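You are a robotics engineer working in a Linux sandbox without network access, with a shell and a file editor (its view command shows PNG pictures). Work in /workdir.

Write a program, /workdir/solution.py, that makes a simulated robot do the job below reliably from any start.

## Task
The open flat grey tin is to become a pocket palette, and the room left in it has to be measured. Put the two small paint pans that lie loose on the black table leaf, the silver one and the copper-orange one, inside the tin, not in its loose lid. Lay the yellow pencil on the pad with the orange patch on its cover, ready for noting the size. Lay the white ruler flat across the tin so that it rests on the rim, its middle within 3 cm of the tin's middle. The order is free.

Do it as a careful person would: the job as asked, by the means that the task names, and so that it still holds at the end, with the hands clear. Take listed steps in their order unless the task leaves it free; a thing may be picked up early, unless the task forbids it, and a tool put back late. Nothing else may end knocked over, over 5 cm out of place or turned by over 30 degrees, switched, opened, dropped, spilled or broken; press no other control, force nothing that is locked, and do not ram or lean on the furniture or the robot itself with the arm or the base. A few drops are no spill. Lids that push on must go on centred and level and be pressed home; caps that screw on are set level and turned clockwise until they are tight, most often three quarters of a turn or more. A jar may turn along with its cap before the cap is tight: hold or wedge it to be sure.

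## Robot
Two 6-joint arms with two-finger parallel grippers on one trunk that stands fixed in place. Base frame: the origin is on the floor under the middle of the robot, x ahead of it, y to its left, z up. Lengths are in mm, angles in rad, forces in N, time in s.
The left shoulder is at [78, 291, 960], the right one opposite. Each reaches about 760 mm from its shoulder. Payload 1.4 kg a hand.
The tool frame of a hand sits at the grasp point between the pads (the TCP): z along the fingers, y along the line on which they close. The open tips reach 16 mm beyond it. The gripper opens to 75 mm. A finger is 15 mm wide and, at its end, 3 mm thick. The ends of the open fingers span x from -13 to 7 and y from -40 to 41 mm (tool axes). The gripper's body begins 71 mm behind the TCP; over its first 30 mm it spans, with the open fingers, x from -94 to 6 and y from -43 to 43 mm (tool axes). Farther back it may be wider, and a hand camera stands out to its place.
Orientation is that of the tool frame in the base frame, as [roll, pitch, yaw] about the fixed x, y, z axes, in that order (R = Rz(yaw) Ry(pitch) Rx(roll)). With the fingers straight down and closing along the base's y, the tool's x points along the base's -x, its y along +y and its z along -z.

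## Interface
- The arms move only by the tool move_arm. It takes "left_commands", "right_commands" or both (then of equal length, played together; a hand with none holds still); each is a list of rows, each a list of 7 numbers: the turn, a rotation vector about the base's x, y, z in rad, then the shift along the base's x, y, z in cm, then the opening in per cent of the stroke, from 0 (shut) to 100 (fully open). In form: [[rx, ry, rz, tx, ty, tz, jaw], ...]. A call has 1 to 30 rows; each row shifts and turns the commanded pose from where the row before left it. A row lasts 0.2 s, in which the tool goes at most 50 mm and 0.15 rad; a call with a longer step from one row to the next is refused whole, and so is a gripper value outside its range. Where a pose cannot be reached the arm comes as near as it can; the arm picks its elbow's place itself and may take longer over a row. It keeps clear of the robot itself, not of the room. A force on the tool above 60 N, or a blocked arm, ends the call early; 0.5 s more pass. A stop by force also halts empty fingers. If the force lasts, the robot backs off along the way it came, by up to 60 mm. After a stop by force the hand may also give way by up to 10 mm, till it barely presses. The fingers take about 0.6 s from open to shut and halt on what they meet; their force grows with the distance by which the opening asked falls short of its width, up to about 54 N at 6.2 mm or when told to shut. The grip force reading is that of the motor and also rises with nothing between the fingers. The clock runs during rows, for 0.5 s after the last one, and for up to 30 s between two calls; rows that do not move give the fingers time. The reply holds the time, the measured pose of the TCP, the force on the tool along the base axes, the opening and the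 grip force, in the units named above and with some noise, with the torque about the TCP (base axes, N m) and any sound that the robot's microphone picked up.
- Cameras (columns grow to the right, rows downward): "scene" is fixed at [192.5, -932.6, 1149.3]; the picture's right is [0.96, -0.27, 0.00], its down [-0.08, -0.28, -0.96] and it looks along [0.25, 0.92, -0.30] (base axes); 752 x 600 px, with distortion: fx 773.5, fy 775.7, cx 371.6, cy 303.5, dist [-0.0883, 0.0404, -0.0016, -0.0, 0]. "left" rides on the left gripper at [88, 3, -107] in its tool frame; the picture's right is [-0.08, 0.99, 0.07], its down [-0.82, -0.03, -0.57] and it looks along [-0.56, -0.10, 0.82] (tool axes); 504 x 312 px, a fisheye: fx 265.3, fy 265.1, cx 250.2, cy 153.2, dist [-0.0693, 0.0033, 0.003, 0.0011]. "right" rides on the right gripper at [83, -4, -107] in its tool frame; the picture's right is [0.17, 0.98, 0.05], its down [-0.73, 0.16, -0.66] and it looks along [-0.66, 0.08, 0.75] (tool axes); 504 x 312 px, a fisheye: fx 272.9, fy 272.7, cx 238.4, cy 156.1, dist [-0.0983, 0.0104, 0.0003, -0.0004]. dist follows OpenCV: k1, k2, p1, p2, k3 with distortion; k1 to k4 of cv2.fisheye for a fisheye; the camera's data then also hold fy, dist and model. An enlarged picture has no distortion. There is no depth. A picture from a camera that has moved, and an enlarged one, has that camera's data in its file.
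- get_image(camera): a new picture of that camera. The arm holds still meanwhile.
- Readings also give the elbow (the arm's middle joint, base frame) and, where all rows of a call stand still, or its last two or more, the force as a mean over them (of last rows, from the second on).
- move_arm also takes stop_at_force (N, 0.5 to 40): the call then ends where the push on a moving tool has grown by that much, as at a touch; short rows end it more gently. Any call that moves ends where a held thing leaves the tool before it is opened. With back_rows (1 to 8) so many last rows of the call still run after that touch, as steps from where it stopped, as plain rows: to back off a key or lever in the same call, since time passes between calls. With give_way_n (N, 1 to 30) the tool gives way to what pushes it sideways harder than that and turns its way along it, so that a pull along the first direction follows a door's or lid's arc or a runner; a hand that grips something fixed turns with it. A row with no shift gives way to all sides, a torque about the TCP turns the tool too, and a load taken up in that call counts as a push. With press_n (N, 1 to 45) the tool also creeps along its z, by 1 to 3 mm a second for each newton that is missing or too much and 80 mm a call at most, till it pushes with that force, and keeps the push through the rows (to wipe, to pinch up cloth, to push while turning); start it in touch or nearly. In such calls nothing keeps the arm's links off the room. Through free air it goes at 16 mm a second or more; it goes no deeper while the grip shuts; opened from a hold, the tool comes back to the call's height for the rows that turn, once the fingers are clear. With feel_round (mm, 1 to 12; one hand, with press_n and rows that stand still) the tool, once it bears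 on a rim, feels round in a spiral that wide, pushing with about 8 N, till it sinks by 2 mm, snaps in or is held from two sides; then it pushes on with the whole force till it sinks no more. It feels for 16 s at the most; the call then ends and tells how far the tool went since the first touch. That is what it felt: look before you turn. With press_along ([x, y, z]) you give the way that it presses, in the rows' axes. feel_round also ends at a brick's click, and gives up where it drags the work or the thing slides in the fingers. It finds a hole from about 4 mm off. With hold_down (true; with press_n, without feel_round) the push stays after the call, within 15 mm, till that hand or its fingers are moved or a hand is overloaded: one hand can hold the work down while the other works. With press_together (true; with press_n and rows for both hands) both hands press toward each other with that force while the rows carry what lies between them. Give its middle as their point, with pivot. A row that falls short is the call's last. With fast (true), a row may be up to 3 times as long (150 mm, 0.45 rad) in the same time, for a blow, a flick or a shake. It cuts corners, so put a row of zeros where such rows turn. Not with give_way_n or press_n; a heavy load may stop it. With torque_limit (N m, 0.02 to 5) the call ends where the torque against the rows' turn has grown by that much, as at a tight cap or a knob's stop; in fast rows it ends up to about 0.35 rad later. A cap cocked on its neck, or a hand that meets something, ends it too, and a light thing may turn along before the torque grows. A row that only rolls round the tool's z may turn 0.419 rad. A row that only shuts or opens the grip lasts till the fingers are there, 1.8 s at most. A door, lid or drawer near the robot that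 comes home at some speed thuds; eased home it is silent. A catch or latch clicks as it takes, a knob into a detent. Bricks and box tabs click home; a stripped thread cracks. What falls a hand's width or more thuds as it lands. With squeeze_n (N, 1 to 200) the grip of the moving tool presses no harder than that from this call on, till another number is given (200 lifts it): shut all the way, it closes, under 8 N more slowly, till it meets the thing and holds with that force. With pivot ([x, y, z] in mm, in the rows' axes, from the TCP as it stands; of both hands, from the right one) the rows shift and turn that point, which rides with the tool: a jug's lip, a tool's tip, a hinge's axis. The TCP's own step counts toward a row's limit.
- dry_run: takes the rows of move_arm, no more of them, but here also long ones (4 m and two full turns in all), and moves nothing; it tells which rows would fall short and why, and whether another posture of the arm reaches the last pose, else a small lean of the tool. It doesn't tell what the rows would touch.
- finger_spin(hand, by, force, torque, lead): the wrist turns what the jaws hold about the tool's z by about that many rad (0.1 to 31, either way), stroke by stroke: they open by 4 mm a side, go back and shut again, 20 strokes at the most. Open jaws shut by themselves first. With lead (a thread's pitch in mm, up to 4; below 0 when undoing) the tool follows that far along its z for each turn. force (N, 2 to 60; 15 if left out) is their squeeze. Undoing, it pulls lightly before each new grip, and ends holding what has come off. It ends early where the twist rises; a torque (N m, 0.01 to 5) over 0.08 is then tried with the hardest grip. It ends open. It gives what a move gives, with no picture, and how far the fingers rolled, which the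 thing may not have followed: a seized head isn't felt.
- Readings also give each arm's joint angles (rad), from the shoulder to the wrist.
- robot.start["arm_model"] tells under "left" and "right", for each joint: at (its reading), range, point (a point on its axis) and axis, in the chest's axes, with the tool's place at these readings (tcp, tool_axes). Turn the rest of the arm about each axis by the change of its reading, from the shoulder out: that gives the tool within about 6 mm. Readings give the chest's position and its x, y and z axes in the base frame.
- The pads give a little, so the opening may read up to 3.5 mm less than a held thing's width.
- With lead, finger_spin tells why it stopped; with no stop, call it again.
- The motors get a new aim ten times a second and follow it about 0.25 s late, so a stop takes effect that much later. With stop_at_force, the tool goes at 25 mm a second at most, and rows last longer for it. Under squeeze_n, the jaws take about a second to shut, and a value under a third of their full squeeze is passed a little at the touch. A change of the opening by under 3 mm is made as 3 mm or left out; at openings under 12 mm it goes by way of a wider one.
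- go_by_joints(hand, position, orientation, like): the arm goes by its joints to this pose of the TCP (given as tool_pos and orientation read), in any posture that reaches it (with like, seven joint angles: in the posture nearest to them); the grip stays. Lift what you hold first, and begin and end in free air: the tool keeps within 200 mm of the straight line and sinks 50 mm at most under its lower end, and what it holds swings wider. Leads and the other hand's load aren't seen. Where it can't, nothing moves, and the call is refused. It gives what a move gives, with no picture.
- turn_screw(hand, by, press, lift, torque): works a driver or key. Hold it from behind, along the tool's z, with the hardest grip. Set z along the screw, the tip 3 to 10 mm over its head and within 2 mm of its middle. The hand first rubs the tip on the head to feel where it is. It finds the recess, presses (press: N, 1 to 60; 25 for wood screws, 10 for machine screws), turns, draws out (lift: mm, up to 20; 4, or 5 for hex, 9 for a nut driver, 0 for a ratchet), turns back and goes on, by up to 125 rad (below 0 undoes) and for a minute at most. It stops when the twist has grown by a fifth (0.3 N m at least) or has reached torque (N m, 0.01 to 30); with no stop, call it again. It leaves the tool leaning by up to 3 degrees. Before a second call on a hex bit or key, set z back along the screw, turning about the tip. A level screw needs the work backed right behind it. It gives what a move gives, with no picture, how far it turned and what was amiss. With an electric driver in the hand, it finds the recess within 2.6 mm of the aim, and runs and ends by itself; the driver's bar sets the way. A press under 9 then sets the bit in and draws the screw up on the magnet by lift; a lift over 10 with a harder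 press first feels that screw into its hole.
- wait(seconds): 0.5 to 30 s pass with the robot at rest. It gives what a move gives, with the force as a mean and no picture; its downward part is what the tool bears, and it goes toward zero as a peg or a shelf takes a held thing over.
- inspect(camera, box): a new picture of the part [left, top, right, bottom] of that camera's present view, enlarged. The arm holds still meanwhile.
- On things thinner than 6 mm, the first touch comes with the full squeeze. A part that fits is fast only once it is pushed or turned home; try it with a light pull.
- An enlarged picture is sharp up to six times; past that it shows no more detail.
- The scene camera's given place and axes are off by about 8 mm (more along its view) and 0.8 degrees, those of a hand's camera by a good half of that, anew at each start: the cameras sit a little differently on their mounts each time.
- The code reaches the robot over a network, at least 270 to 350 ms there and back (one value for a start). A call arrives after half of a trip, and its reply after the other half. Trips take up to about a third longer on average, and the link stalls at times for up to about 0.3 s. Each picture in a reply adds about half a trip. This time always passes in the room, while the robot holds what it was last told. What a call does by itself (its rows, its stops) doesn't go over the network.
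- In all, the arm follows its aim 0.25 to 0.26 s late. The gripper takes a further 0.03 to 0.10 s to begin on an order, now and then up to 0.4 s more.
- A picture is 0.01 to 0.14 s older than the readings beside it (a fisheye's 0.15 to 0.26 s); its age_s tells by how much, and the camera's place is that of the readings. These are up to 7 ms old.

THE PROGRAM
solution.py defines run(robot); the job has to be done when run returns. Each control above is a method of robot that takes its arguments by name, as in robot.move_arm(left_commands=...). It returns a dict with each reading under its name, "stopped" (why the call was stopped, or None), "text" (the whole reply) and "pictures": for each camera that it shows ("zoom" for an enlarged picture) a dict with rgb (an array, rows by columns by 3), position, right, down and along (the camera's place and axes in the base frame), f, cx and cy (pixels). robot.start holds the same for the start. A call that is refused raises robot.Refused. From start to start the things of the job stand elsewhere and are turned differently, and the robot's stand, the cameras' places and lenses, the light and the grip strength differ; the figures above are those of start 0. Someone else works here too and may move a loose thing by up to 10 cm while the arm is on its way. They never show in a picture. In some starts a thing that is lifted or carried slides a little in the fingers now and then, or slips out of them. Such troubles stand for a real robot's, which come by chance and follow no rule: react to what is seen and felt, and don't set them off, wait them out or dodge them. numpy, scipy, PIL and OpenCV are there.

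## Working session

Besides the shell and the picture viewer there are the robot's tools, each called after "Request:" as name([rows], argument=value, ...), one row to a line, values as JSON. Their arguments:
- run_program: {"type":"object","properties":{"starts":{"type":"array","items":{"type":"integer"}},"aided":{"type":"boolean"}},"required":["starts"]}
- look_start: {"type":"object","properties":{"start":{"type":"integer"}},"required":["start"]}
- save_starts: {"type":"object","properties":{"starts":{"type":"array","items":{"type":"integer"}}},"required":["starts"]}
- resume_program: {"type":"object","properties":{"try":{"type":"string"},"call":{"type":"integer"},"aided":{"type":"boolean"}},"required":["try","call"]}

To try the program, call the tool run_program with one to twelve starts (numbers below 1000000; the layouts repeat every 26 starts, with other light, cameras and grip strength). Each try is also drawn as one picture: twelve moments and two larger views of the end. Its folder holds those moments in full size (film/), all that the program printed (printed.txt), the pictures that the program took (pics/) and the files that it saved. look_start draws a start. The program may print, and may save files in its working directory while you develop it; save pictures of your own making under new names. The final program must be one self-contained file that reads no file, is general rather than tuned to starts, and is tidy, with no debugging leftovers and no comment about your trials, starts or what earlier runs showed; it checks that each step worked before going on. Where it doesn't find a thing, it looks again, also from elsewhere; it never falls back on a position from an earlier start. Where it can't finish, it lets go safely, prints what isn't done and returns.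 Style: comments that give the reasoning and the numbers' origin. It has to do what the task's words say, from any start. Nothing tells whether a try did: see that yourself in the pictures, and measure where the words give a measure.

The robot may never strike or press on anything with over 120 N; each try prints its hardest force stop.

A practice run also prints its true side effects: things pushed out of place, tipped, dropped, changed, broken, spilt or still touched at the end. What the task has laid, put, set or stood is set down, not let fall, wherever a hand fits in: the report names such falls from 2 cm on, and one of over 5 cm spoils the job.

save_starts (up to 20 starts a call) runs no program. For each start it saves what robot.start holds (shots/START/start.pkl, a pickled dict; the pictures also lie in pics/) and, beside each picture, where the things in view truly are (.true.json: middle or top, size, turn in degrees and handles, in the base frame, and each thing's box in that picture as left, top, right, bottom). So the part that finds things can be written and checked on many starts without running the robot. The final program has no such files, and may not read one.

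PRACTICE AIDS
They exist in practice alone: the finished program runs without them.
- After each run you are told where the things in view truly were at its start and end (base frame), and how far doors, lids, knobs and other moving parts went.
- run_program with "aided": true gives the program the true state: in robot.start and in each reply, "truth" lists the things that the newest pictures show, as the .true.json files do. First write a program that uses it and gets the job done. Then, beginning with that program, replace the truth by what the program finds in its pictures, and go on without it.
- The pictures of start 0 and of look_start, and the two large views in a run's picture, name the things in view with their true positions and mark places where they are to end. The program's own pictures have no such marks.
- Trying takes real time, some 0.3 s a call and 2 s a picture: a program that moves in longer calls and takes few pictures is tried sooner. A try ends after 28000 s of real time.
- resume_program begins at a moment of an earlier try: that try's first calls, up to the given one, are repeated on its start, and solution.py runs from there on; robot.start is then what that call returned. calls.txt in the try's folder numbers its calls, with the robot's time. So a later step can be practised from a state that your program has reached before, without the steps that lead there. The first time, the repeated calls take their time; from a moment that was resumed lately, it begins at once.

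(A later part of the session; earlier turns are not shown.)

```bash
cd /workdir && cat src/b_vision.py
```

```text
# ---------------------------------------------------------------- pictures

# What the arms can work on: the leaf ahead of the robot, out to a ruler's half beyond their reach.
WORK_X, WORK_Y = (180, 960), (-600, 600)


def sample(image, pixels, outside=0.0):
    pixels = np.asarray(pixels, np.float32)
    rows = pixels.reshape(-1, pixels.shape[-2], 2)
    values = cv2.remap(image, rows[..., 0], rows[..., 1], cv2.INTER_LINEAR, borderValue=outside)
    return values.reshape(pixels.shape[:-1] + image.shape[2:])


def lightness(colours):
    """Leans on the weakest colour, which sets the white ruler off from the wooden floor."""
    return (colours.mean(-1) + colours.min(-1)) / 2


def camera_frame(data):
    axes = Rotation.from_matrix(np.transpose([data["right"], data["down"], data["along"]]))
    return frame(axes.as_matrix(), data["position"])


class Camera:
    """A lens on its mount. The mount's error turns about the TCP, or for the scene about the lens."""

    def __init__(self, data, arm=None):
        self.arm, self.fisheye = arm, data.get("model") == "fisheye"
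        self.focal = np.array([data["f"], data.get("fy", data["f"])])
        self.centre = np.array([data["cx"], data["cy"]])
        self.dist = np.asarray(data.get("dist", np.zeros(5)), float)
        self.mount = np.linalg.inv(arm.reading) @ camera_frame(data) if arm else camera_frame(data)
        self.error = Unknown([0.45 * DEG] * 3 + [4.5] * 3 if arm else [0.8 * DEG] * 3 + [8, 8, 14])

    def pixels(self, points):
        """Where points in the camera's axes appear."""
        k = self.dist
        if self.fisheye:
            off_axis = np.arctan2(np.hypot(points[..., 0], points[..., 1]), points[..., 2]).clip(0, 1.5)
            radius = off_axis * np.polyval([*k[3::-1], 1], off_axis ** 2)
            return unit(points[..., :2]) * radius[..., None] * self.focal + self.centre
        x, y = np.moveaxis(points[..., :2] / np.maximum(points[..., 2:], 1e-3), -1, 0).clip(-1.5, 1.5)
        r2 = x * x + y * y
        radial = np.polyval([k[4], k[1], k[0], 1], np.minimum(r2, 1))
        bent = [x * radial + 2 * k[2] * x * y + k[3] * (r2 + 2 * x * x),
                y * radial + 2 * k[3] * x * y + k[2] * (r2 + 2 * y * y)]
        return np.stack(bent, -1) * self.focal + self.centre

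    def rays(self, pixels):
        """The inverse of pixels, by fixed-point steps: the distortion is mild."""
        guess = (pixels - self.centre) / self.focal
        for _ in range(8):
            radius = np.linalg.norm(guess, axis=1, keepdims=True)
            if self.fisheye:
                rays = np.hstack([unit(guess) * np.sin(radius), np.cos(radius)])
            else:
                rays = np.hstack([guess, np.ones_like(radius)])
            guess = guess + (pixels - self.pixels(rays)) / self.focal
        return rays


class Picture:
    """One picture, with the arm's posture at the time and a small pose error of its own."""

    def __init__(self, camera, data):
        self.camera, self.rgb = camera, np.asarray(data["rgb"], np.float32)
        if camera.arm:
            self.joints = camera.arm.angles(camera_frame(data) @ np.linalg.inv(camera.mount), Arm.AS_READ)
            self.opening = camera.arm.opening
        # What the arm's model cannot foretell, in its joints and as a shift. Gravity takes up all
        # backlash but the turntable's.
        self.play = Unknown(np.r_[np.radians([0.14, 0.04, 0.04, 0.06, 0.08, 0.06]), 0.5, 0.5, 0.5])
        self.unknowns = [camera.error] + ([self.play, camera.arm.errors] if camera.arm else [])
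        self.locate()

    def _frame(self, values):
        if not self.camera.arm:
            return self.camera.mount @ twist(values)
        tool = self.camera.arm.tool(self.joints + values[..., 6:12], values[..., 15:])
        return frame(np.eye(3), values[..., 12:15]) @ tool @ twist(values) @ self.camera.mount

    def locate(self):
        self.frame = self._frame(np.concatenate([u.value for u in self.unknowns]))
        self.eye = self.frame[:3, 3]

    def sensitivity(self):
        """The camera's turn and shift (6 rows) for a unit of each of its unknowns."""
        values = np.concatenate([u.value for u in self.unknowns])
        moved = self._frame(values + 1e-5 * np.eye(len(values)))
        return np.hstack([turn_between(self.frame, moved), moved[:, :3, 3] - self.eye]).T * 1e5

    def project(self, points):
        return self.camera.pixels((points - self.eye) @ self.frame[:3, :3])

    def scale(self, points):
        """Pixels to the millimetre at these points."""
        return self.camera.focal[0] / np.linalg.norm(points - self.eye, axis=-1)

    def on_plane(self, pixels, z):
        rays = self.camera.rays(pixels) @ self.frame[:3, :3].T
        return (self.eye + rays * ((z - self.eye[2]) / np.minimum(rays[:, 2:], -1e-3)))[:, :2]

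    def prepare(self, table_z, arms):
        """Mask out the robot and make the channels in which things are looked for."""
        self.clear = np.ones(self.rgb.shape[:2], np.float32)
        self.clear[cv2.dilate(self.rgb.max(2), np.ones((5, 5))) < 4] = 0    # beyond the fisheye's circle
        for arm in arms:
            for corners in self._robot_parts(arm):
                self.hide(corners)
        self.clear = cv2.erode(self.clear, np.ones((5, 5)), borderValue=0)
        # The leaf is neutral black and fills most of the work area: it tells exposure and colour cast.
        spots = self.project(grid(np.arange(300, 800, 8), np.arange(-450, 450, 8), [table_z]))
        colours = sample(cv2.blur(self.rgb, (3, 3)), spots)[sample(self.clear, spots) > 0.99]
        colours = colours[np.argsort(colours.sum(1))][len(colours) // 10:len(colours) // 2]
        leaf = colours.mean(0) + 1 if len(colours) else np.full(3, 30.0)
        self.black = leaf.mean()
        self.colour = self.rgb * (self.black / leaf).clip(0.75, 1.3).astype(np.float32)
        red, green, blue = np.moveaxis(self.colour, -1, 0)
        # Copper paint is no lighter than the tin's floor, but redder.
        self.channels = {"light": lightness(self.colour), "red": red.copy(),
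                         "yellow": np.maximum(np.minimum(red, green) - blue - 0.7 * abs(red - green), 0)}

    def _robot_parts(self, arm):
        """Convex pieces that cover the gripper and, seen from outside, the wrist above it."""
        own = arm is self.camera.arm
        tool = self.frame @ np.linalg.inv(twist(self.camera.error.value) @ self.camera.mount) if own else arm.true_tool()
        parts = [finger_corners(arm.opening, rows, [side]) for side in (1, -1) for rows in (FINGER[:4], FINGER[3:])]
        parts.append(grid([8, -94], [-70, 70], [-56, -100]))
        if not own:
            parts += [grid([0, -110], [-60, 60], [-100, -280]), grid([0, 115], [-25, 25], [-90, -135])]
        return [carry(tool, part) for part in parts]

    def hide(self, corners):
        """Mask a convex body. Its edges are drawn in steps, as a fisheye bends them."""
        steps = np.linspace(0, 1, 5)[:, None, None, None]
        points = (corners[:, None] * steps + corners * (1 - steps)).reshape(-1, 3)
        points = points[unit(points - self.eye) @ self.frame[:3, 2] > 0.2]
        if len(points):
            cv2.fillConvexPoly(self.clear, cv2.convexHull(self.project(points).round().astype(np.int32)), 0)


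def find_steps(image, pixels, normals, search):
    """Along each normal, the steepest fall within search pixels: its place and the values either side."""
    offsets = np.arange(-search - 3, search + 3.1, 0.5)
    lines = pixels[:, None] + normals[:, None] * offsets[:, None]
    profile = np.mean([sample(image, lines + normals[:, None, ::-1] * [aside, -aside]) for aside in (-1, 0, 1)], 0)
    fall = profile[:, 3:-7] - profile[:, 7:-3]
    row, best = np.arange(len(pixels)), fall[:, 1:-1].argmax(1) + 1
    before, peak, after = fall[row, best - 1], fall[row, best], fall[row, best + 1]
    fine = (0.25 * (before - after) / np.minimum(before - 2 * peak + after, -1e-3)).clip(-0.5, 0.5)
    inside = np.maximum(profile[row, best], profile[row, best + 2])
    # Grain and the leaf's mottling make falls of under 6 grey levels.
    sharp = (peak >= np.maximum(before, after)) & (peak > 6)
    return pixels + normals * (offsets[best + 5] + fine)[:, None], sharp, inside, profile[row, best + 10]


def seat_camera(camera, pictures):
    """Find how a hand's camera sits against its fingers, seen dark before a light background."""
    def outline(opening):
        z = np.arange(13.0, -30, -2)
        front, inner, outer = (np.interp(-z, -FINGER[:, 0], FINGER[:, i]) for i in (1, 2, 3))
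        half = opening / 2
        points = np.vstack([np.c_[front, half + inner, z], np.c_[FINGER_BACK + 0 * z, half + outer, z],
                            [[FINGER_BACK, half + 1.1, 16]] * 5])
        outward = np.array([[0, -1, 0]] * len(z) + [[0, 1, 0]] * len(z) + [[1, 0, 1]] * 5)
        return np.vstack([points, points * [1, -1, 1]]), np.vstack([outward, outward * [1, -1, 1]])

    def project(error, points):
        return camera.pixels(carry(np.linalg.inv(twist(error) @ camera.mount), points))

    greys = [picture.rgb.mean(2) for picture in pictures]
    outlines = [outline(picture.opening) for picture in pictures]
    # First all shifts out to four times the mount's stated error, by the contrast across the outline.
    trials = grid([0], [0], [0], *[np.arange(-18, 19, 1.5)] * 3)
    contrast = 0
    for grey, (points, outward) in zip(greys, outlines):
        soft = cv2.GaussianBlur(np.log(grey + 20), (0, 0), 1)
        beyond, within = (sample(soft, project(trials, points + way * outward)) for way in (1.2, -1.2))
        contrast += (beyond - within).mean(1)
    value = np.r_[trials[contrast.argmax()], 0]    # the seventh number: pixels that glare eats of the outline
    for search in (4, 2, 2):
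        found = []
        for grey, (points, outward) in zip(greys, outlines):
            pixels = project(value, points)
            normals = unit(project(value, points + outward) - pixels)
            edges, sharp, _, _ = find_steps(-grey, pixels, normals, search)
            found.append(np.hstack([points, edges, normals])[sharp])
        points, edges, normals = np.split(np.vstack(found), [3, 5], axis=1)
        if len(points) < 0.7 * sum(len(o[0]) for o in outlines):
            return False
        value, information = robust_fit(lambda v: np.sum((project(v, points) - edges) * normals, 1) - v[6],
                                        value, 0, [0.45 * DEG] * 3 + [4.5] * 3 + [0.5], search / 4)
    # Neighbouring points err alike, so the fit is trusted with three times its own spread in the shift.
    spread = np.diag([1, 1, 1, 3, 3, 3])
    camera.error.mean, camera.error.value = value[:6], value[:6].copy()
    camera.error.information = np.linalg.inv(spread @ np.linalg.inv(information)[:6, :6] @ spread)
    return True


# ---------------------------------------------------------------- the things

# Nominal sizes; length and width are fitted anew. Against the leaf a near side shows down to `hem`:
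# the pad's sides are dark and the tin's foot lies in shadow. `corner` is left out of the outline,
# `spread` is the share by which the length may vary. The pencil is taken as its yellow part.
Kind = namedtuple("Kind", "length width height hem corner spread channel")
KINDS = {
    "tin": Kind(122.5, 79.5, 17.5, 2.5, 10, 0.01, "light"),
    "lid": Kind(127, 84, 8, 4, 10, 0.02, "light"),
    "silver pan": Kind(48, 26, 12, 0, 3, 0.01, "light"),
    "copper pan": Kind(48, 26, 12, 0, 3, 0.01, "red"),
    "ruler": Kind(300, 32, 2.7, 0.7, 3, 0.007, "light"),
    "pad": Kind(149, 106, 11.5, 11.2, 3, 0.01, "light"),
    "plain block": Kind(148, 105, 8, 7.5, 3, 0.01, "light"),
    "pencil": Kind(135, 7.5, 7.5, 0, 3, 0.15, "yellow"),
}
PANS = ("silver pan", "copper pan")
NEEDED = PANS + ("tin", "ruler", "pad", "pencil")

# Points of a thing's outline (own axes), the pixels where they were found and the edge's normals there.
Trace = namedtuple("Trace", "picture name pose points edges normals support share")


def pose_frame(pose, z):
    """A thing's own axes: from the middle of its underside, x along it and z up."""
    return frame(Rotation.from_euler("ZYX", pose[..., [2, 6, 7]]).as_matrix(), pose[..., [0, 1, 5]] + [0, 0, z])


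def on_leaf(pose):
    return pose[5] < 1


def lay(points, pose, z):
    """A thing's own points in the base frame."""
    return carry(pose_frame(pose, z), points * np.insert(pose[..., None, 3:5], 2, 1, axis=-1))


def outline(picture, name, pose, z):
    """Points on a thing's silhouette, in its own axes, and the way out of it in the picture at each.

    Off the leaf a pan's grey sides may blend in, so its bright rim is taken all round.
    """
    kind, eye = KINDS[name], carry(np.linalg.inv(pose_frame(pose, z)), [picture.eye])[0]
    a, b = kind.length / 2, kind.width / 2
    count = int(np.clip(kind.length / 6, 10, 26))
    sides = grid(np.linspace(kind.corner - a, a - kind.corner, count), [b, -b], [0])
    count = 2 if name == "pencil" else max(int(kind.width / 6), 7)
    ends = grid([a, -a], np.linspace(kind.corner - b, b - kind.corner, count), [0])
    points = np.vstack([sides, ends])
    outward = np.vstack([np.sign(sides) * [0, 1, 0], np.sign(ends) * [1, 0, 0]])
    along = outward[:, [1, 0, 2]]
    if name == "pencil":
        facing = np.array([[1, 0, 0], unit(np.array([0, eye[2], -eye[1]])), [0, 0, 0]])
        points, outward = points @ facing + [0, 0, b], outward @ facing
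    else:
        side_shows = (np.sum((eye - points) * outward, 1) > 0) & (on_leaf(pose) or name not in PANS)
        points[:, 2] = np.where(side_shows, kind.hem, kind.height)
    pixels, ahead, beyond = (picture.project(lay(points + way, pose, z)) for way in (0, along, outward))
    normals = unit((ahead - pixels)[:, ::-1] * [1, -1])
    return points, normals * np.where(np.sum((beyond - pixels) * normals, 1, keepdims=True) < 0, -1, 1)


def trace(picture, name, pose, z, searches=(4, 3, 2), size_slack=0.005):
    """Fit the place, heading and size of a thing to the edges within so many pixels of its outline at pose.

    support is the share of the outline in plain view that was found, share that of the whole.
    """
    points, normals = outline(picture, name, pose, z)
    fitted = pose
    for search in searches:
        pixels = picture.project(lay(points, fitted, z))
        edges, found, inside, outside = find_steps(picture.channels[KINDS[name].channel], pixels, normals, search)
        in_view = sample(picture.clear, pixels) > 0.99
        found &= in_view & (inside > (1.15 if on_leaf(pose) else 1.0) * outside + 6)
        if found.sum() < 8:
            return None

        def miss(trial):
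            return np.sum((picture.project(lay(points, trial, z)) - edges) * normals, 1)[found]

        sigma = [8, 8, 0.15, size_slack, size_slack, 1e-2, 1e-4, 1e-4]
        fitted, _ = robust_fit(miss, fitted, pose, sigma, max(search / 4, 0.5))
    # The outlines are good to 0.7 mm, which is several pixels from close by.
    found[found] = abs(miss(fitted)) < np.maximum(1.5, 0.7 * picture.scale(lay(points[found], fitted, z)))
    if name == "pencil":    # colour edges are soft: only a lack of yellow speaks against it
        in_view &= found | (inside < 0.5 * np.percentile(inside[in_view], 75))
    elif on_leaf(pose) or name not in PANS:    # something light before or behind an edge hides it
        in_view &= found | (outside < 2.4 * picture.black)
    return Trace(picture, name, fitted, points[found], edges[found], normals[found],
                 found.sum() / max(in_view.sum(), 1), found.mean())


def sides_found(seen):
    """How many of its two ends and of its two long sides a trace has."""
    kind = KINDS[seen.name]
    sides = np.trunc(seen.points[:, :2] / [kind.length, kind.width] * 2.01)
    if seen.name == "pencil":
        return np.array([len(set(sides[:, 0]) - {0}), 2])
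    return sum(np.sum(sides == way, 0) >= 4 for way in (-1, 1))


def convincing(seen):
    """Whether a trace confirms a thing. A slender one, moved along itself, still keeps much of its outline,
    whereas one side of the tin may be too dim to show."""
    return bool(seen and seen.support > (0.7 if seen.name == "tin" else 0.82) and seen.share > 0.3)


def seek(picture, name, pose, z, reach):
    """Trace a thing that lies within reach (mm) of pose; the whole outline decides where, not single edges.

    Poses on a coarse and then a fine grid are scored by the share of the outline that is light
    within and dark without, sampled two thirds of a step from it. Hidden points count for a third.
    """
    kind = KINDS[name]
    for step, count in ((3, reach // 3), (1, 2)):
        shifts, few = np.arange(-count, count + 1) * step, np.arange(-2, 3) * step
        trials = grid(shifts, shifts, few * min(1.4 / kind.length, 0.02), few)
        points, normals = outline(picture, name, pose, z)
        frames = shift(*trials[:, [0, 1, 3]].T) @ pose_frame(pose, z) @ spin("z", trials[:, 2])
        pixels = picture.project(carry(frames, points * [*pose[3:5], 1]))
        aside = normals * np.maximum(0.67 * step * picture.scale(lay(points, pose, z)), 1.5)[:, None]
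        inside, outside = (sample(picture.channels[kind.channel], pixels + way * aside) for way in (-1, 1))
        contrast = np.tanh((inside - outside) / (0.25 * outside + 10)).clip(0)
        if on_leaf(pose):    # the tin's floor also stands out from its walls, but they are not black
            contrast *= (2.2 - outside / picture.black).clip(0.3, 1)
        score = np.where(sample(picture.clear, pixels) > 0.99, contrast, 1 / 3).mean(1)
        best = trials[np.argmax(score - np.sum((trials / [150, 150, 1, 30]) ** 2, 1))]
        pose, z = np.r_[pose[:3] + best[:3], pose[3:]], z + best[3]
    return trace(picture, name, pose, z, size_slack=0.015)


def looks_right(picture, name, pose, z):
    """Whether what lies at this pose has the colours of that kind of thing."""
    def colours_at(across, height):
        spots = grid(np.linspace(-0.44, 0.44, 15) * kind.length, np.multiply(across, kind.width), [height])
        pixels = picture.project(lay(spots, pose, z))
        in_view = sample(picture.clear, pixels) > 0.99
        return sample(picture.colour, pixels[in_view] if in_view.any() else pixels)

    kind = KINDS[name]
    if name == "pencil":    # the rim of a wooden box is redder and has no black leaf on both sides
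        red, green, _ = colours_at([0], kind.height / 2).T
        dark_beside = np.mean(colours_at([-1.5, 1.5], kind.height / 2).max(1) < 2.4 * picture.black)
        return np.median(green / (red + 1)) > 0.68 and (dark_beside > 0.7 or not on_leaf(pose))
    colours = colours_at(np.linspace(-0.42, 0.42, 11), kind.height)
    red, green, blue = colours.T
    orange = np.mean((red > 1.12 * green) & (red > 1.3 * blue))
    if name == "copper pan":
        return orange > 0.35
    if name == "pad":
        return 0.12 < orange < 0.6
    coloured = np.mean(colours.max(1) > 1.45 * colours.min(1))
    if coloured > (0.3 if name == "tin" else 0.15):    # the tin may hold the copper pan
        return False
    # An open tin is shaded along its walls by a third or more; lid and block are even to a tenth.
    dim, bright = np.percentile(lightness(colours), [15, 85])
    return bright > 2.2 * picture.black and (name == "silver pan" or (dim < 0.79 * bright) == (name == "tin"))


def box_in_blob(name, blob, eye, z):
    """The pose of a thing whose silhouette, cast on the table, is nearest to blob, and the misfit in mm.

    A convex outline's extent in each direction is linear in its middle, length and width, and the
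    thing's height only adds a known smear away from the camera; so only the heading is searched.
    """
    kind = KINDS[name]
    angles = np.arange(0, 360, 7.5) * DEG
    ways = np.c_[np.cos(angles), np.sin(angles)]
    smear = ways @ (blob.mean(0) - eye[:2]) / (eye[2] - z)
    extent = (blob @ ways.T).max(0) - np.maximum(smear * kind.height, smear * kind.hem)
    middle = 2 * extent @ ways / len(ways)
    headings = np.arange(0, 180, 1.0) * DEG
    apart = angles - headings[:, None]
    swell = (eye[2] - z) / (eye[2] - z - (kind.height + kind.hem) / 2)
    shapes = np.stack([abs(np.cos(apart)) * kind.length, abs(np.sin(apart)) * kind.width], -1) * swell / 2
    sizes = np.linalg.pinv(shapes) @ (extent - ways @ middle)
    misfit = np.std(np.sum(shapes * sizes[:, None], 2) + ways @ middle - extent, 1)
    best = np.argmin(misfit + 1e3 * (sizes[:, 0] * kind.length < sizes[:, 1] * kind.width))
    return np.r_[middle, headings[best], sizes[best], 0, 0, 0], misfit[best]


def blobs(picture, channel, z):
    """Whole, convex, light or yellow patches in the work area, cast on the table; at many thresholds,
    since exposure varies and things may touch in the picture."""
    image = cv2.GaussianBlur(picture.channels[channel], (0, 0), 0.6)
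    levels = picture.black * 1.6 * 1.2 ** np.arange(11) if channel == "light" else (15, 25, 40, 60)
    for level in levels:
        for contour in cv2.findContours((image > level).astype(np.uint8), cv2.RETR_LIST, cv2.CHAIN_APPROX_NONE)[0]:
            pixels = contour[:, 0]
            if len(pixels) < 20 or picture.clear[pixels[:, 1], pixels[:, 0]].mean() < 0.9:
                continue
            blob = picture.on_plane(pixels, z).astype(np.float32)
            x, y = blob.mean(0)
            if WORK_X[0] < x < WORK_X[1] and WORK_Y[0] < y < WORK_Y[1] and np.ptp(blob, axis=0).max() < 420:
                if channel == "yellow" or cv2.contourArea(blob) > 0.75 * cv2.contourArea(cv2.convexHull(blob)):
                    yield blob


def detect(picture, z, names=tuple(KINDS), tolerance=0.08):
    """All things of these kinds that lie whole in the picture, their sizes right within tolerance."""
    found = []
    for channel in picture.channels:
        wanted = [name for name in names if KINDS[name].channel == channel]
        for blob, name in itertools.product(blobs(picture, channel, z) if wanted else [], wanted):
            kind = KINDS[name]
            if not 0.6 < np.linalg.norm(np.ptp(blob, axis=0)) / (kind.length + kind.height) < 2.2:
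                continue
            pose, misfit = box_in_blob(name, blob, picture.eye, z)
            # A blob is a pixel or two off, which matters for the small things.
            pixel = 1 / picture.scale(np.r_[pose[:2], z])
            allowed = tolerance + kind.spread + pixel / np.array([kind.length, kind.width])
            if name == "pencil" and pose[4] < 3:
                pose[4] = 1
            if np.any(abs(pose[3:5] - 1) > 2 * allowed) or misfit > 2 + 0.02 * kind.length:
                continue
            seen = trace(picture, name, pose, z, (3, 2, 2), tolerance / 2)
            if (seen and seen.support > 0.75 and seen.share > 0.55 and np.all(abs(seen.pose[3:5] - 1) < allowed)
                    and looks_right(picture, name, seen.pose, z)):
                found.append(seen)
    return distinct(found)


def distinct(traces):
    """The fullest of the traces at each place."""
    kept = []
    for seen in sorted(traces, key=lambda t: -t.share * (t.pose[3] if t.name == "pencil" else 1)):
        if all(other.name != seen.name or np.linalg.norm(other.pose[:2] - seen.pose[:2]) > 30 for other in kept):
            kept.append(seen)
    return kept


def scan(picture, name, sizes, z, xs, ys):
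    """The six likeliest poses of a thing in the area xs by ys, even if it touches others or is partly hidden.

    The edges are cast on the table as arrows from light to dark. Their flow out of a rectangle is
    the sum of their divergence within it, so a box filter scores all places for one heading.
    """
    kind = KINDS[name]
    middle, size = np.mean([xs, ys], 1), int(np.hypot(np.ptp(xs), np.ptp(ys)) / 4) * 2 + 1
    cells = (grid(range(size), range(size)).reshape(size, size, 2)[..., ::-1] - size // 2) * 2 + middle
    inside = np.all(abs(cells - middle) < np.ptp([xs, ys], axis=1) / 2, 2)
    flow = 0
    for height, facing in ((kind.height, -1), (kind.hem, 1)):
        pixels = picture.project(np.dstack([cells, np.full((size, size), z + height)]))
        level = np.log(sample(picture.channels[kind.channel], pixels) + 40)
        arrows = -np.dstack(np.gradient(cv2.GaussianBlur(level, (0, 0), 0.6))[::-1])
        shows = (facing * np.sum(arrows * (picture.eye[:2] - cells), 2) > 0) & (sample(picture.clear, pixels) > 0.99)
        arrows = unit(arrows) * (np.tanh(np.sum(arrows ** 2, 2) / 0.07 ** 2) * shows * inside)[..., None]
        flow += np.float32(np.gradient(arrows[..., 0], axis=1) + np.gradient(arrows[..., 1], axis=0))
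    seeds = []
    for heading in np.arange(0, np.pi, 5 / kind.length):
        turn = cv2.getRotationMatrix2D((size // 2, size // 2), heading / DEG, 1)
        score = cv2.blur(cv2.warpAffine(flow, turn, (size, size)), (round(kind.length * sizes[0] / 2), round(kind.width / 2)))
        for _ in range(2):
            _, best, _, spot = cv2.minMaxLoc(score)
            place = (cv2.invertAffineTransform(turn) @ [*spot, 1] - size // 2) * 2 + middle
            seeds.append((best, np.r_[place, heading, sizes, 0, 0, 0]))
            cv2.circle(score, spot, 12, 0, -1)
    poses = []
    for _, pose in sorted(seeds, key=lambda seed: -seed[0]):
        if all(np.hypot(np.linalg.norm((pose - other)[:2]), 40 * wrap(pose[2] - other[2], np.pi)) > 15 for other in poses):
            poses.append(pose)
    return poses[:6]
```

```bash
cd /workdir && cat src/c_map.py src/d_plan.py
```

```text
# ---------------------------------------------------------------- the map

TARGET = {"silver pan": "tin", "copper pan": "tin", "pencil": "pad", "ruler": "tin"}
FLOOR = 3.5    # of the tin
SEAT = {"silver pan": FLOOR, "copper pan": FLOOR, "pencil": KINDS["pad"].height, "ruler": KINDS["tin"].height}


class Thing:
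    """A thing for as long as it lies in one place; once moved it becomes a new Thing."""

    def __init__(self, name, pose, flat=True):
        self.name, self.kind, self.flat = name, KINDS[name], flat
        mean = np.r_[pose[:3], pose[3] if name == "pencil" else 1, 1, pose[5:]]
        seat = [1e-2, 1e-4, 1e-4] if flat else [8, 0.2, 1e-4 if name == "pencil" else 0.2]
        self.place = Unknown([25, 25, 0.5, self.kind.spread, 0.015, *seat], mean)

    @property
    def pose(self):
        return self.place.value

    def half_sizes(self):
        """Half the length and width. Point and ferrule add up to 22 mm to each end of a pencil's yellow part."""
        return np.array([self.kind.length * self.pose[3] / 2 + 22 * (self.name == "pencil"), self.kind.width / 2])

    def footprint(self):
        a, b = self.half_sizes()
        return grid(np.linspace(-a, a, int(a / 12) + 2), [-b, 0, b] if self.name in PANS else [-b, b], [0])

    def body(self, margin):
        return grid([-1, 1], [-1, 1], [0, 1]) * [*self.half_sizes() + margin, self.kind.height]

    def outside(self, points):
        """How far points lie outside the outline, seen from above; below 0 they are within it."""
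        excess = abs((points[..., :2] - self.pose[:2]) @ spin("z", self.pose[2])[:2, :2]) - self.half_sizes()
        return np.linalg.norm(np.maximum(excess, 0), axis=-1) + np.minimum(excess.max(-1), 0)

    def top(self, points):
        """Its height under these points. The tin's wall is 3 mm thick."""
        gap = self.outside(points)
        hollow = (gap < -3) & (self.name in ("tin", "lid"))
        return np.where(gap < 0, self.pose[5] + np.where(hollow, FLOOR, self.kind.height), 0)


def agreed(traces, radius):
    """The largest group of traces that lie within radius of one of them, the fullest first."""
    groups = [[other for other in traces if np.linalg.norm(other.pose[:2] - seen.pose[:2]) < radius]
              for seen in traces]
    best = max(groups, key=lambda group: sum(t.support * t.share for t in group), default=[])
    return sorted(best, key=lambda t: -t.share)


class Map:
    """The things, the table's height and the robot's errors, fitted to all edges seen so far."""

    def __init__(self, table_guess):
        self.table = Unknown([30], table_guess)
        self.things = {}
        self.lost = {}    # the last known poses of things that have gone from the map
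        self.sightings = []

    @property
    def z(self):
        return self.table.value[0]

    def done(self, name):
        """Whether the map has the thing where the job wants it."""
        thing, target = self.things.get(name), self.things.get(TARGET[name])
        if not (thing and target):
            return False
        underside = carry(pose_frame(thing.pose, 0), thing.footprint())
        if abs(underside[:, 2] - SEAT[name]).max() > 6:
            return False
        if name == "ruler":    # 8 of the 30 mm allowed are kept for the map's error
            return np.linalg.norm(thing.pose[:2] - target.pose[:2]) < 22
        return target.outside(thing.pose) < -15 if name == "pencil" else target.outside(underside).max() < 1

    def note(self, thing, seen):
        if np.cos(seen.pose[2] - thing.pose[2]) < 0:    # outlines look the same after half a turn
            seen = seen._replace(points=seen.points * [-1, -1, 1])
        self.sightings.append((thing, seen))

    def build(self, pictures):
        """Begin with loosely matched whole things, which calibrates the arms; then search again strictly."""
        for strict in (False, True):
            names, tolerance, radius = (KINDS, 0.08, 20) if strict else (NEEDED, 0.2, 90)
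            found = [seen for picture in pictures for seen in detect(picture, self.z, names, tolerance)]
            self.things, self.sightings = {}, []
            for name in names:
                group = agreed([seen for seen in found if seen.name == name], radius)
                if strict and name in NEEDED and len(group) < 2:
                    scanned = [seen for picture in pictures for seen in self.candidates(picture, name, WORK_X, WORK_Y)]
                    group = max(group, agreed(scanned, radius), key=len)
                if group:
                    self.things[name] = Thing(name, group[0].pose)
                for seen in group:
                    self.note(self.things[name], seen)
            self.solve((3, 2, 1) if strict else (40, 20, 10, 6, 4, 2, 1, 1), pictures)
        self.sightings = []
        for picture in pictures:
            self.match(picture, self.things)
        self.solve((1, 0.5, 0.5), pictures)

    def update(self, picture, wanted):
        """Take in a new picture. Wanted things that it doesn't show near their mapped places are lost.

        The uppermost come first, as they hide what lies under them.
        """
        for name, thing in sorted(self.things.items(), key=lambda item: -item[1].pose[5]):
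            body = carry(pose_frame(thing.pose, self.z), thing.body(2))
            covered = name in PANS and sample(picture.clear, picture.project(body)).mean() < 0.7
            if name in wanted and not covered and not self.confirm(picture, thing):
                self.lose(name)
            elif thing.pose[5] > 2 * FLOOR:
                picture.hide(carry(pose_frame(self.things[name].pose, self.z), thing.body(2)))
        self.match(picture, [name for name in self.things if name not in wanted])
        self.solve((1, 0.5), [picture])

    def confirm(self, picture, thing):
        """A new posture can be 15 mm off in the arm's model, so the thing is sought widely and corrects it."""
        name, before = thing.name, thing.pose
        seen = seek(picture, name, before, self.z, 18)
        debug("  seek", name, seen and seen.support, seen and seen.share, seen and sides_found(seen))
        if not convincing(seen):
            return False
        self.note(thing, seen)
        self.solve((20, 6, 2, 1), [picture])
        if picture.play.surprise() > 3.5:    # no error of the arm explains it: the thing was nudged
            debug("  NUDGED", name, picture.play.surprise())
            self.sightings.pop()
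            if not sides_found(seen).all():
                return False
            self.disturb(name)
            self.note(self.things[name], seen)
            self.solve((20, 6, 2, 1), [picture])
        self._move_riders(name, before, picture)
        return True

    def measured(self, name):
        """Whether a picture has shown both an end and a side of the thing where it lies now."""
        return any(thing is self.things[name] and sides_found(seen).all() for thing, seen in self.sightings)

    def disturb(self, name):
        """A thing that was touched may have shifted: what earlier pictures showed of it no longer counts."""
        self.things[name] = Thing(name, self.things[name].pose, self.things[name].flat)

    def lose(self, name):
        self.lost[name] = self.things.pop(name).pose

    def match(self, picture, names):
        """Note those of these things on the leaf that the picture shows just where the map has them."""
        for name in names:
            thing = self.things[name]
            seen = trace(picture, name, thing.pose, self.z) if on_leaf(thing.pose) else None
            allowed = 3 + 0.012 * np.linalg.norm(picture.eye[:2] - thing.pose[:2])
            if (seen and seen.support > 0.85 and seen.share > 0.3
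                    and np.linalg.norm(seen.pose[:2] - thing.pose[:2]) < allowed
                    and abs(seen.pose[2] - thing.pose[2]) < allowed / (thing.kind.length / 2)):
                self.note(thing, seen)

    def resting(self, name, pose):
        """The pose with the height and tilt at which the thing's middle lies lowest on the other things.

        Its outermost 4 mm are left out: by that much a thing beside another may seem to overlap it.
        """
        if name not in TARGET:
            return pose
        a, b = np.maximum(Thing(name, pose).half_sizes() - 4, 1)
        spots = grid(np.linspace(-a, a, int(a) + 1), np.linspace(-b, b, int(b) + 1), [1])
        places = carry(shift(*pose[:2]) @ spin("z", pose[2]), spots)
        below = [thing.top(places) for other, thing in self.things.items() if other != name and thing.pose[5] < 15]
        slope_x, slope_y, height = optimize.linprog([0, 0, 1], -spots, -np.max([0 * places[:, 0], *below], 0),
                                                    bounds=[(-1, 1), (-b / 12, b / 12), (0, None)]).x
        return np.r_[pose[:5], height, -np.arctan(slope_x), np.arctan(slope_y)]

    def candidates(self, picture, name, xs, ys):
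        """Traces of what may be this thing. A pan has to show all four sides, or the ruler's end would do."""
        found = [seek(picture, name, self.lost[name], self.z, 12)] if name in self.lost else []
        for pose in scan(picture, name, self.lost.get(name, np.ones(5))[3:5], self.z, xs, ys):
            # What lies higher than the scan took it to be is nearer to the camera.
            pose[:2] += (picture.eye[:2] - pose[:2]) * self.resting(name, pose)[5] / (picture.eye[2] - self.z)
            found.append(seek(picture, name, self.resting(name, pose), self.z, 6))
        return distinct([seen for seen in filter(convincing, found)
                         if seen.share > 0.55 and sides_found(seen).sum() >= 3 + (name in PANS)
                         and looks_right(picture, name, seen.pose, self.z)])

    def rediscover(self, name, candidates, pictures):
        """Put a lost thing back on the map at the best of the candidates that a second picture bears out."""
        for seen in sorted(filter(convincing, candidates), key=lambda t: -t.support * t.share):
            others = [seek(picture, name, seen.pose, self.z, 9) for picture in pictures if picture is not seen.picture]
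            others = list(filter(convincing, others))
            debug("  candidate", name, seen.pose, seen.support, seen.share, len(others))
            if others:
                pose = self.resting(name, seen.pose)
                self.things[name] = Thing(name, pose, flat=on_leaf(pose))
                for sighting in (seen, *others):
                    self.note(self.things[name], sighting)
                self.solve((6, 2, 1, 0.5), pictures)
                self._move_riders(name, self.lost.get(name, pose), pictures[-1])
                return True
        return False

    def _move_riders(self, name, before, picture):
        """What lay in or on a thing that has shifted is taken to have gone with it, unless the picture showed it."""
        now = self.things[name].pose
        turn = wrap(now[2] - before[2], np.pi)
        shown = [thing for thing, seen in self.sightings if seen.picture is picture]
        for rider, thing in self.things.items():
            if TARGET.get(rider) == name and not on_leaf(thing.pose) and thing not in shown:
                place = now[:2] + spin("z", turn)[:2, :2] @ (thing.pose - before)[:2]
                if np.linalg.norm(place - thing.pose[:2]) > 2:
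                    self.things[rider] = Thing(rider, np.r_[place, thing.pose[2] + turn, thing.pose[3:]], thing.flat)

    def solve(self, scales, pictures=()):
        """Gauss-Newton steps over all sightings; each scale (px) is where an edge counts as an outlier."""
        # The lid's rounded shoulders give it no outline sharp enough to calibrate on.
        sightings = [(thing, seen) for thing, seen in self.sightings if thing.name != "lid"]
        used = list(dict.fromkeys(seen.picture for _, seen in sightings))
        unknowns = list(dict.fromkeys([self.table] + [thing.place for thing, _ in sightings]
                                      + [u for picture in used for u in picture.unknowns]))
        ends = np.cumsum([len(u.value) for u in unknowns])
        index = {u: np.arange(end - len(u.value), end) for u, end in zip(unknowns, ends)}
        for scale in scales:
            information, pull = np.zeros((ends[-1], ends[-1])), np.zeros(ends[-1])
            for u, at in index.items():
                information[np.ix_(at, at)], pull[at] = u.information, u.information @ (u.mean - u.value)
            sensitivity = {picture: picture.sensitivity() for picture in used}
            for thing, seen in sightings:
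                miss, slope = self._linearise(thing, seen, sensitivity[seen.picture])
                # An edge point is good to 0.25 px, but its neighbours share its error: count it as 0.8 px.
                weighted = slope.T / (0.8 ** 2 * (1 + (miss / scale) ** 2) * max(scale, 1))
                at = np.concatenate([index[u] for u in (self.table, thing.place, *seen.picture.unknowns)])
                information[np.ix_(at, at)] += weighted @ slope
                pull[at] += weighted @ miss
            step = np.linalg.solve(information, pull)
            for u, at in index.items():
                u.value = u.value + step[at]
            for picture in (*used, *pictures):
                picture.locate()

    def _linearise(self, thing, seen, sensitivity):
        picture = seen.picture
        points, *varied = lay(seen.points, thing.pose + 1e-5 * np.eye(9, 8, -1), self.z)
        pixels = picture.project(points + 0.01 * np.eye(4, 3, -1)[:, None])
        gain = np.sum((pixels[1:] - pixels[0]) * seen.normals, 2).T * 100    # px across the edge per mm
        by_pose = np.sum((varied - points) * gain, 2).T * 1e5
        by_camera = -np.hstack([np.cross(points - picture.eye, gain), gain]) @ sensitivity
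        return np.sum((seen.edges - pixels[0]) * seen.normals, 1), np.c_[gain[:, 2], by_pose, by_camera]


# ---------------------------------------------------------------- planning

PINCH = np.array([1.5, 0, 12.5])    # the middle of the pads' lowest part, which meets things this low
CELL = 5

# turn: which way round the hand stands; offset: along the hand's heading, from the thing's middle;
# skew: what the shutting fingers turn the thing by; play: room beside the thing at each open finger.
Grip = namedtuple("Grip", "turn offset skew roll pitch play")


def span(thing, turn):
    """The thing's size between the fingers."""
    return np.where(abs(np.sin(turn)) > 0.5, thing.kind.length, thing.kind.width)


def hand_points(arm, opening):
    """Points on the fingers, on the gripper's body with its rail, and on the camera's 25 mm housing."""
    body = np.vstack([grid([6, -44, -94], [-60, 0, 60], [-68, -100]), arm.lens + grid([-14, 14], [-14, 14], [-18, 10])])
    shut, spread = finger_corners(0), finger_corners(1) - finger_corners(0)
    return np.vstack([shut, body]) + np.multiply.outer(opening, np.vstack([spread, 0 * body]))


def shortfall(value, wanted, scale):
    return (np.maximum(wanted - value, 0) / scale) ** 2


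class Planner:
    """Picks grips, places and paths by the least cost. A cost of 1 is a slight drawback, 10 a real risk."""

    def __init__(self, world, pictures):
        """Besides the mapped things, whatever hides the leaf in all pictures is taken to stand 100 mm tall.

        That is tested 18 mm up: above stains and flat clutter, and where water makes a glass visible.
        """
        self.world = world
        self.failures = []    # stances at which a step went wrong
        xs, ys = np.arange(*WORK_X, CELL), np.arange(*WORK_Y, CELL)
        cells = grid(xs, ys, [world.z + 18]).reshape(len(xs), len(ys), 3)
        free = np.zeros(cells.shape[:2], bool)
        for picture in pictures:
            busy = cv2.GaussianBlur(picture.colour.max(2), (0, 0), 0.7) > 1.8 * picture.black + 4
            leaf = picture.clear * ~ndimage.binary_closing(busy, np.ones((9, 9)), border_value=1)
            free |= ndimage.binary_opening(sample(leaf, picture.project(cells)) > 0.99, np.ones((3, 3)))
        # The leaf begins where most of a row is free; its edge may run askew by 60 mm. Before it is only floor.
        self.near_edge = xs[np.argmax(free[:, abs(ys) < 450].mean(1) > 0.7)] + 60
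        for thing in world.things.values():
            free |= thing.outside(cells) < 12
        tall = ndimage.binary_opening(~free & (cells[..., 0] > self.near_edge), np.ones((5, 5)))
        self.room = np.float32(ndimage.distance_transform_edt(~tall) - ndimage.distance_transform_edt(tall)) * CELL

    def crowding(self, points, ignoring):
        """The cost of each set of points (n x m x 3) for coming near anything."""
        height = points[..., 2] - self.world.z
        room = sample(self.room, (points[..., 1::-1] - [WORK_Y[0], WORK_X[0]]) / CELL, 100.0)
        cost = 8 * np.log1p(shortfall(np.maximum(room, height - 100).min(1), 25, 22))
        for name, thing in self.world.things.items():
            if name not in ignoring:
                gap = thing.outside(points)
                if name == "tin":    # to points that gather inside it, the tin is solid from its wall outward
                    gap = np.where(thing.outside(points[:, :4].mean(1, keepdims=True)) < 0, -gap - 3, gap)
                above = height - thing.pose[5] - thing.kind.height
                cost += shortfall(np.maximum(gap, 1.5 * above).min(1), 11, 3)
        return cost

    def grip_stances(self, thing, grips):
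        """The things are so low that the fingertips go right down on what they lie on."""
        turn, offset, skew, roll, pitch, play = np.transpose(grips)
        heading = wrap(thing.pose[2] + turn + skew)
        axes = tool_frame(np.c_[np.zeros((len(turn), 3)), heading, roll, pitch])
        spot = carry(pose_frame(thing.pose, self.world.z), np.c_[np.cos(turn), np.sin(turn), 0 * turn] * offset[:, None])
        lowest = carry(axes, finger_corners(0))[..., 2].min(1) - (span(thing, turn) / 2 + play) * abs(np.sin(roll))
        place = spot[:, :2] - carry(axes, [PINCH])[:, 0, :2]
        return np.c_[place, spot[:, 2] - lowest, heading, roll, pitch]

    def grips(self, arm, thing, dragging):
        """All grips that the arm reaches, with their stances and costs.

        Leaning gains reach, but past 42 degrees of pitch the camera would meet the table. The ruler
        allows no roll: both fingers must get below its top. Held far off its middle it droops.
        """
        pitches = np.array([0, 8, 15, 21, 26, 30, 34, 38, 42]) * DEG
        if thing.name in PANS:
            options = [np.arange(4) * np.pi / 2, [0, -5, -10], [0, -0.25, 0.25], [0, -0.1, 0.1], pitches, [9, 5]]
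            scales = [6, 0.15, 0.08]
        elif thing.name == "pencil":
            options = [[0, np.pi], [20, 0, -15, -30, -45], np.arange(-3, 4) * 0.22, np.arange(-2, 3) * 0.1, pitches, [9]]
            scales = [18, 0.25, 0.07]
        else:
            options = [[0, np.pi], np.arange(45, -140 if dragging else -65, -15), [0], [0], pitches, [9, 5]]
            scales = [60 if dragging else 20, 1, 1]
        grips = grid(*options)
        grips = grips[abs(grips[:, 1]) < span(thing, grips[:, 0] + np.pi / 2) / 2 - 7]
        stances = self.grip_stances(thing, grips)
        strain = self.strain(arm, stances)
        grips, stances, strain = (values[np.isfinite(strain)] for values in (grips, stances, strain))
        if not len(grips):
            return []
        turn, pitch, play = grips[:, [0, 4, 5]].T
        costs = (strain + np.sum((grips[:, 1:4] / scales) ** 2, 1) + (pitch / (24 * DEG)) ** 2 + (pitch / (33 * DEG)) ** 6 + 0.7 * abs(np.sin(turn))
                 + (9 - play) / 2 + self.crowding(carry(tool_frame(stances), hand_points(arm, span(thing, turn) + 2 * play)),
                                                  self.beneath(thing.name, thing.pose)))
        return [(cost, arm, Grip(*grip), stance) for cost, grip, stance in zip(costs, grips, stances)]

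    def strain(self, arm, stances):
        """The cost of coming near a joint's end, at the stance or 25 mm above it, or of repeating a failure."""
        slack = np.minimum(arm.slack(stances), arm.slack(raised(stances, 25)))
        cost = np.where(slack < 0, np.inf, shortfall(slack, 0.25, 0.15))
        for failed in self.failures:
            cost += 4 * np.exp(-np.sum(((stances - failed) / [20, 20, np.inf, 0.3, 0.2, 0.15]) ** 2, 1))
        return cost

    def beneath(self, name, pose):
        """The thing's own name and those of the things that lie under its middle or in the tin below it."""
        things = self.world.things
        names = [other for other, thing in things.items()
                 if thing.pose[5] + thing.kind.height < pose[5] + 3 and thing.outside(pose) < 0]
        return [name, *names, *(PANS if "tin" in names else ())]

    def goals(self, thing):
        """Rows of x, y, heading and height where the thing would do its job, and their costs."""
        target = self.world.things[TARGET[thing.name]]
        if thing.name in PANS:
            own = grid(np.arange(-39, 40, 6), np.arange(-18, 19, 6), np.arange(0, 360, 15) * DEG)
            corners = carry(shift(own[:, 0], own[:, 1]) @ spin("z", own[:, 2]), thing.footprint())[..., :2]
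            fits = (abs(corners) < target.half_sizes() - 6).all((1, 2))
            own, corners = own[fits], corners[fits]
            # The first pan keeps to one half of the tin, so that the other is free for the second.
            first = not any(self.world.done(name) for name in PANS if name != thing.name)
            costs = first * shortfall((corners[..., 0] * np.sign(own[:, :1])).min(1), 8, 5)
        elif thing.name == "pencil":
            own = grid(np.arange(-30, 31, 10), np.arange(-20, 21, 10), np.arange(0, 360, 15) * DEG)
            costs = np.sum((own[:, :2] / [16, 12]) ** 2, 1) + 2 * np.sin(own[:, 2]) ** 4
        else:
            own = grid(np.arange(-12, 13, 6), np.arange(-12, 13, 6), np.arange(0, 360, 10) * DEG)
            costs = np.sum((own[:, :2] / 7) ** 2, 1) + 2 * np.cos(own[:, 2]) ** 2
        place = carry(pose_frame(target.pose, 0), own * [1, 1, 0] + [0, 0, SEAT[thing.name]])
        return np.c_[place[:, :2], own[:, 2] + target.pose[2], place[:, 2]], costs

    def stopovers(self, thing):
        """Spots on the bare leaf, near the robot and the target, from which to take a thing up anew."""
        goals = grid(self.near_edge + np.arange(0, 250, 25), np.arange(-400, 401, 25), np.arange(0, 360, 30) * DEG, [0])
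        costs = (np.linalg.norm(goals[:, :2] - self.world.things[TARGET[thing.name]].pose[:2], axis=1) / 100
                 + shortfall(-goals[:, 0], -450, 70) + shortfall(-abs(goals[:, 1]), -50, 150))
        return goals, costs

    def best_place(self, arm, thing, held, opening, leans, goals, costs):
        """The cheapest (cost, stance, goal) to set down a thing whose frame in the tool's axes is held.

        leans are the rolls and pitches to choose from; a thing that meets its seat tilted drops level.
        """
        leaning = tool_frame(np.c_[np.zeros((len(leans), 4)), leans])
        hanging = leaning @ held
        underside = carry(hanging, thing.footprint())[..., 2]
        lowest = np.minimum(underside.min(1), carry(leaning, finger_corners(opening))[..., 2].min(1))
        lean, goal = grid(np.arange(len(leans)), np.arange(len(goals))).astype(int).T
        heading = wrap(goals[goal, 2] - np.arctan2(hanging[lean, 1, 0], hanging[lean, 0, 0]))
        place = goals[goal, :2] - (spin("z", heading) @ hanging[lean])[:, :2, 3]
        stances = np.c_[place, self.world.z + goals[goal, 3] - lowest[lean], heading, leans[lean]]
        total = (costs[goal] + self.strain(arm, stances) + ((underside.max(1) - lowest)[lean] / 4) ** 2
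                 + (heading / 2) ** 2)
        kept = np.argsort(total)[:min(np.isfinite(total).sum(), 1500)]
        if not len(kept):
            return np.inf, None, None
        tools, ignoring = tool_frame(stances[kept]), self.beneath(thing.name, np.r_[goals[goal[kept[0]], :3], 1, 1, goals[0, 3]])
        total = (total[kept] + self.crowding(carry(tools @ held, thing.footprint()), ignoring)
                 + self.crowding(carry(tools, hand_points(arm, opening + 6)), ignoring))
        best = kept[total.argmin()]
        return total.min(), stances[best], goals[goal[best]]

    def best_grip(self, arms, thing, stopover):
        """The (cost, arm, grip) that is cheapest with the best place that it allows; cheap grips are tried first."""
        goals, costs = self.stopovers(thing) if stopover else self.goals(thing)
        options = sorted((o for arm in arms for o in self.grips(arm, thing, stopover)), key=lambda o: o[0])
        best = (np.inf, None, None)
        for cost, arm, grip, stance in options:
            if cost + costs.min() >= best[0]:
                break
            # Shutting turns the thing about the pinch until it lies along the fingers.
            squared = self.grip_stances(thing, [grip._replace(skew=0)])[0]
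            held = np.linalg.inv(tool_frame(squared)) @ pose_frame(thing.pose, self.world.z)
            cost += self.best_place(arm, thing, held, span(thing, grip.turn), stance[None, 4:], goals, costs)[0]
            best = min(best, (cost, arm, grip), key=lambda option: option[0])
        return best

    def best_path(self, arm, thing, held, begin, end):
        """A low curve from begin to end, bowed and turning early or late as far as that keeps the load clear."""
        options = grid(np.arange(-300, 151, 75), np.arange(-150, 151, 75), [0, 60, 240], [0, -1, 1])
        change = arm.unwound(end) - arm.unwound(begin)
        bows = np.c_[options[:, :3], options[:, 3] * change[3] / 2, np.zeros((len(options), 2))]
        t = np.linspace(0, 1, 21)[:, None]
        paths = arm.unwound(begin) + t * change + 2 * t * (1 - t) * bows[:, None]
        points = np.vstack([hand_points(arm, arm.opening), carry(held, thing.footprint())])
        crowding = self.crowding(carry(tool_frame(raised(paths.reshape(-1, 6), -20)), points), [thing.name]).reshape(len(paths), -1)
        costs = (3 * crowding.mean(1) + crowding.max(1) + shortfall(arm.slack(paths), 0, 0.05).mean(1)
                 + np.sum((options / [200, 200, 60, 3]) ** 2, 1))
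        return paths[costs.argmin()]
```

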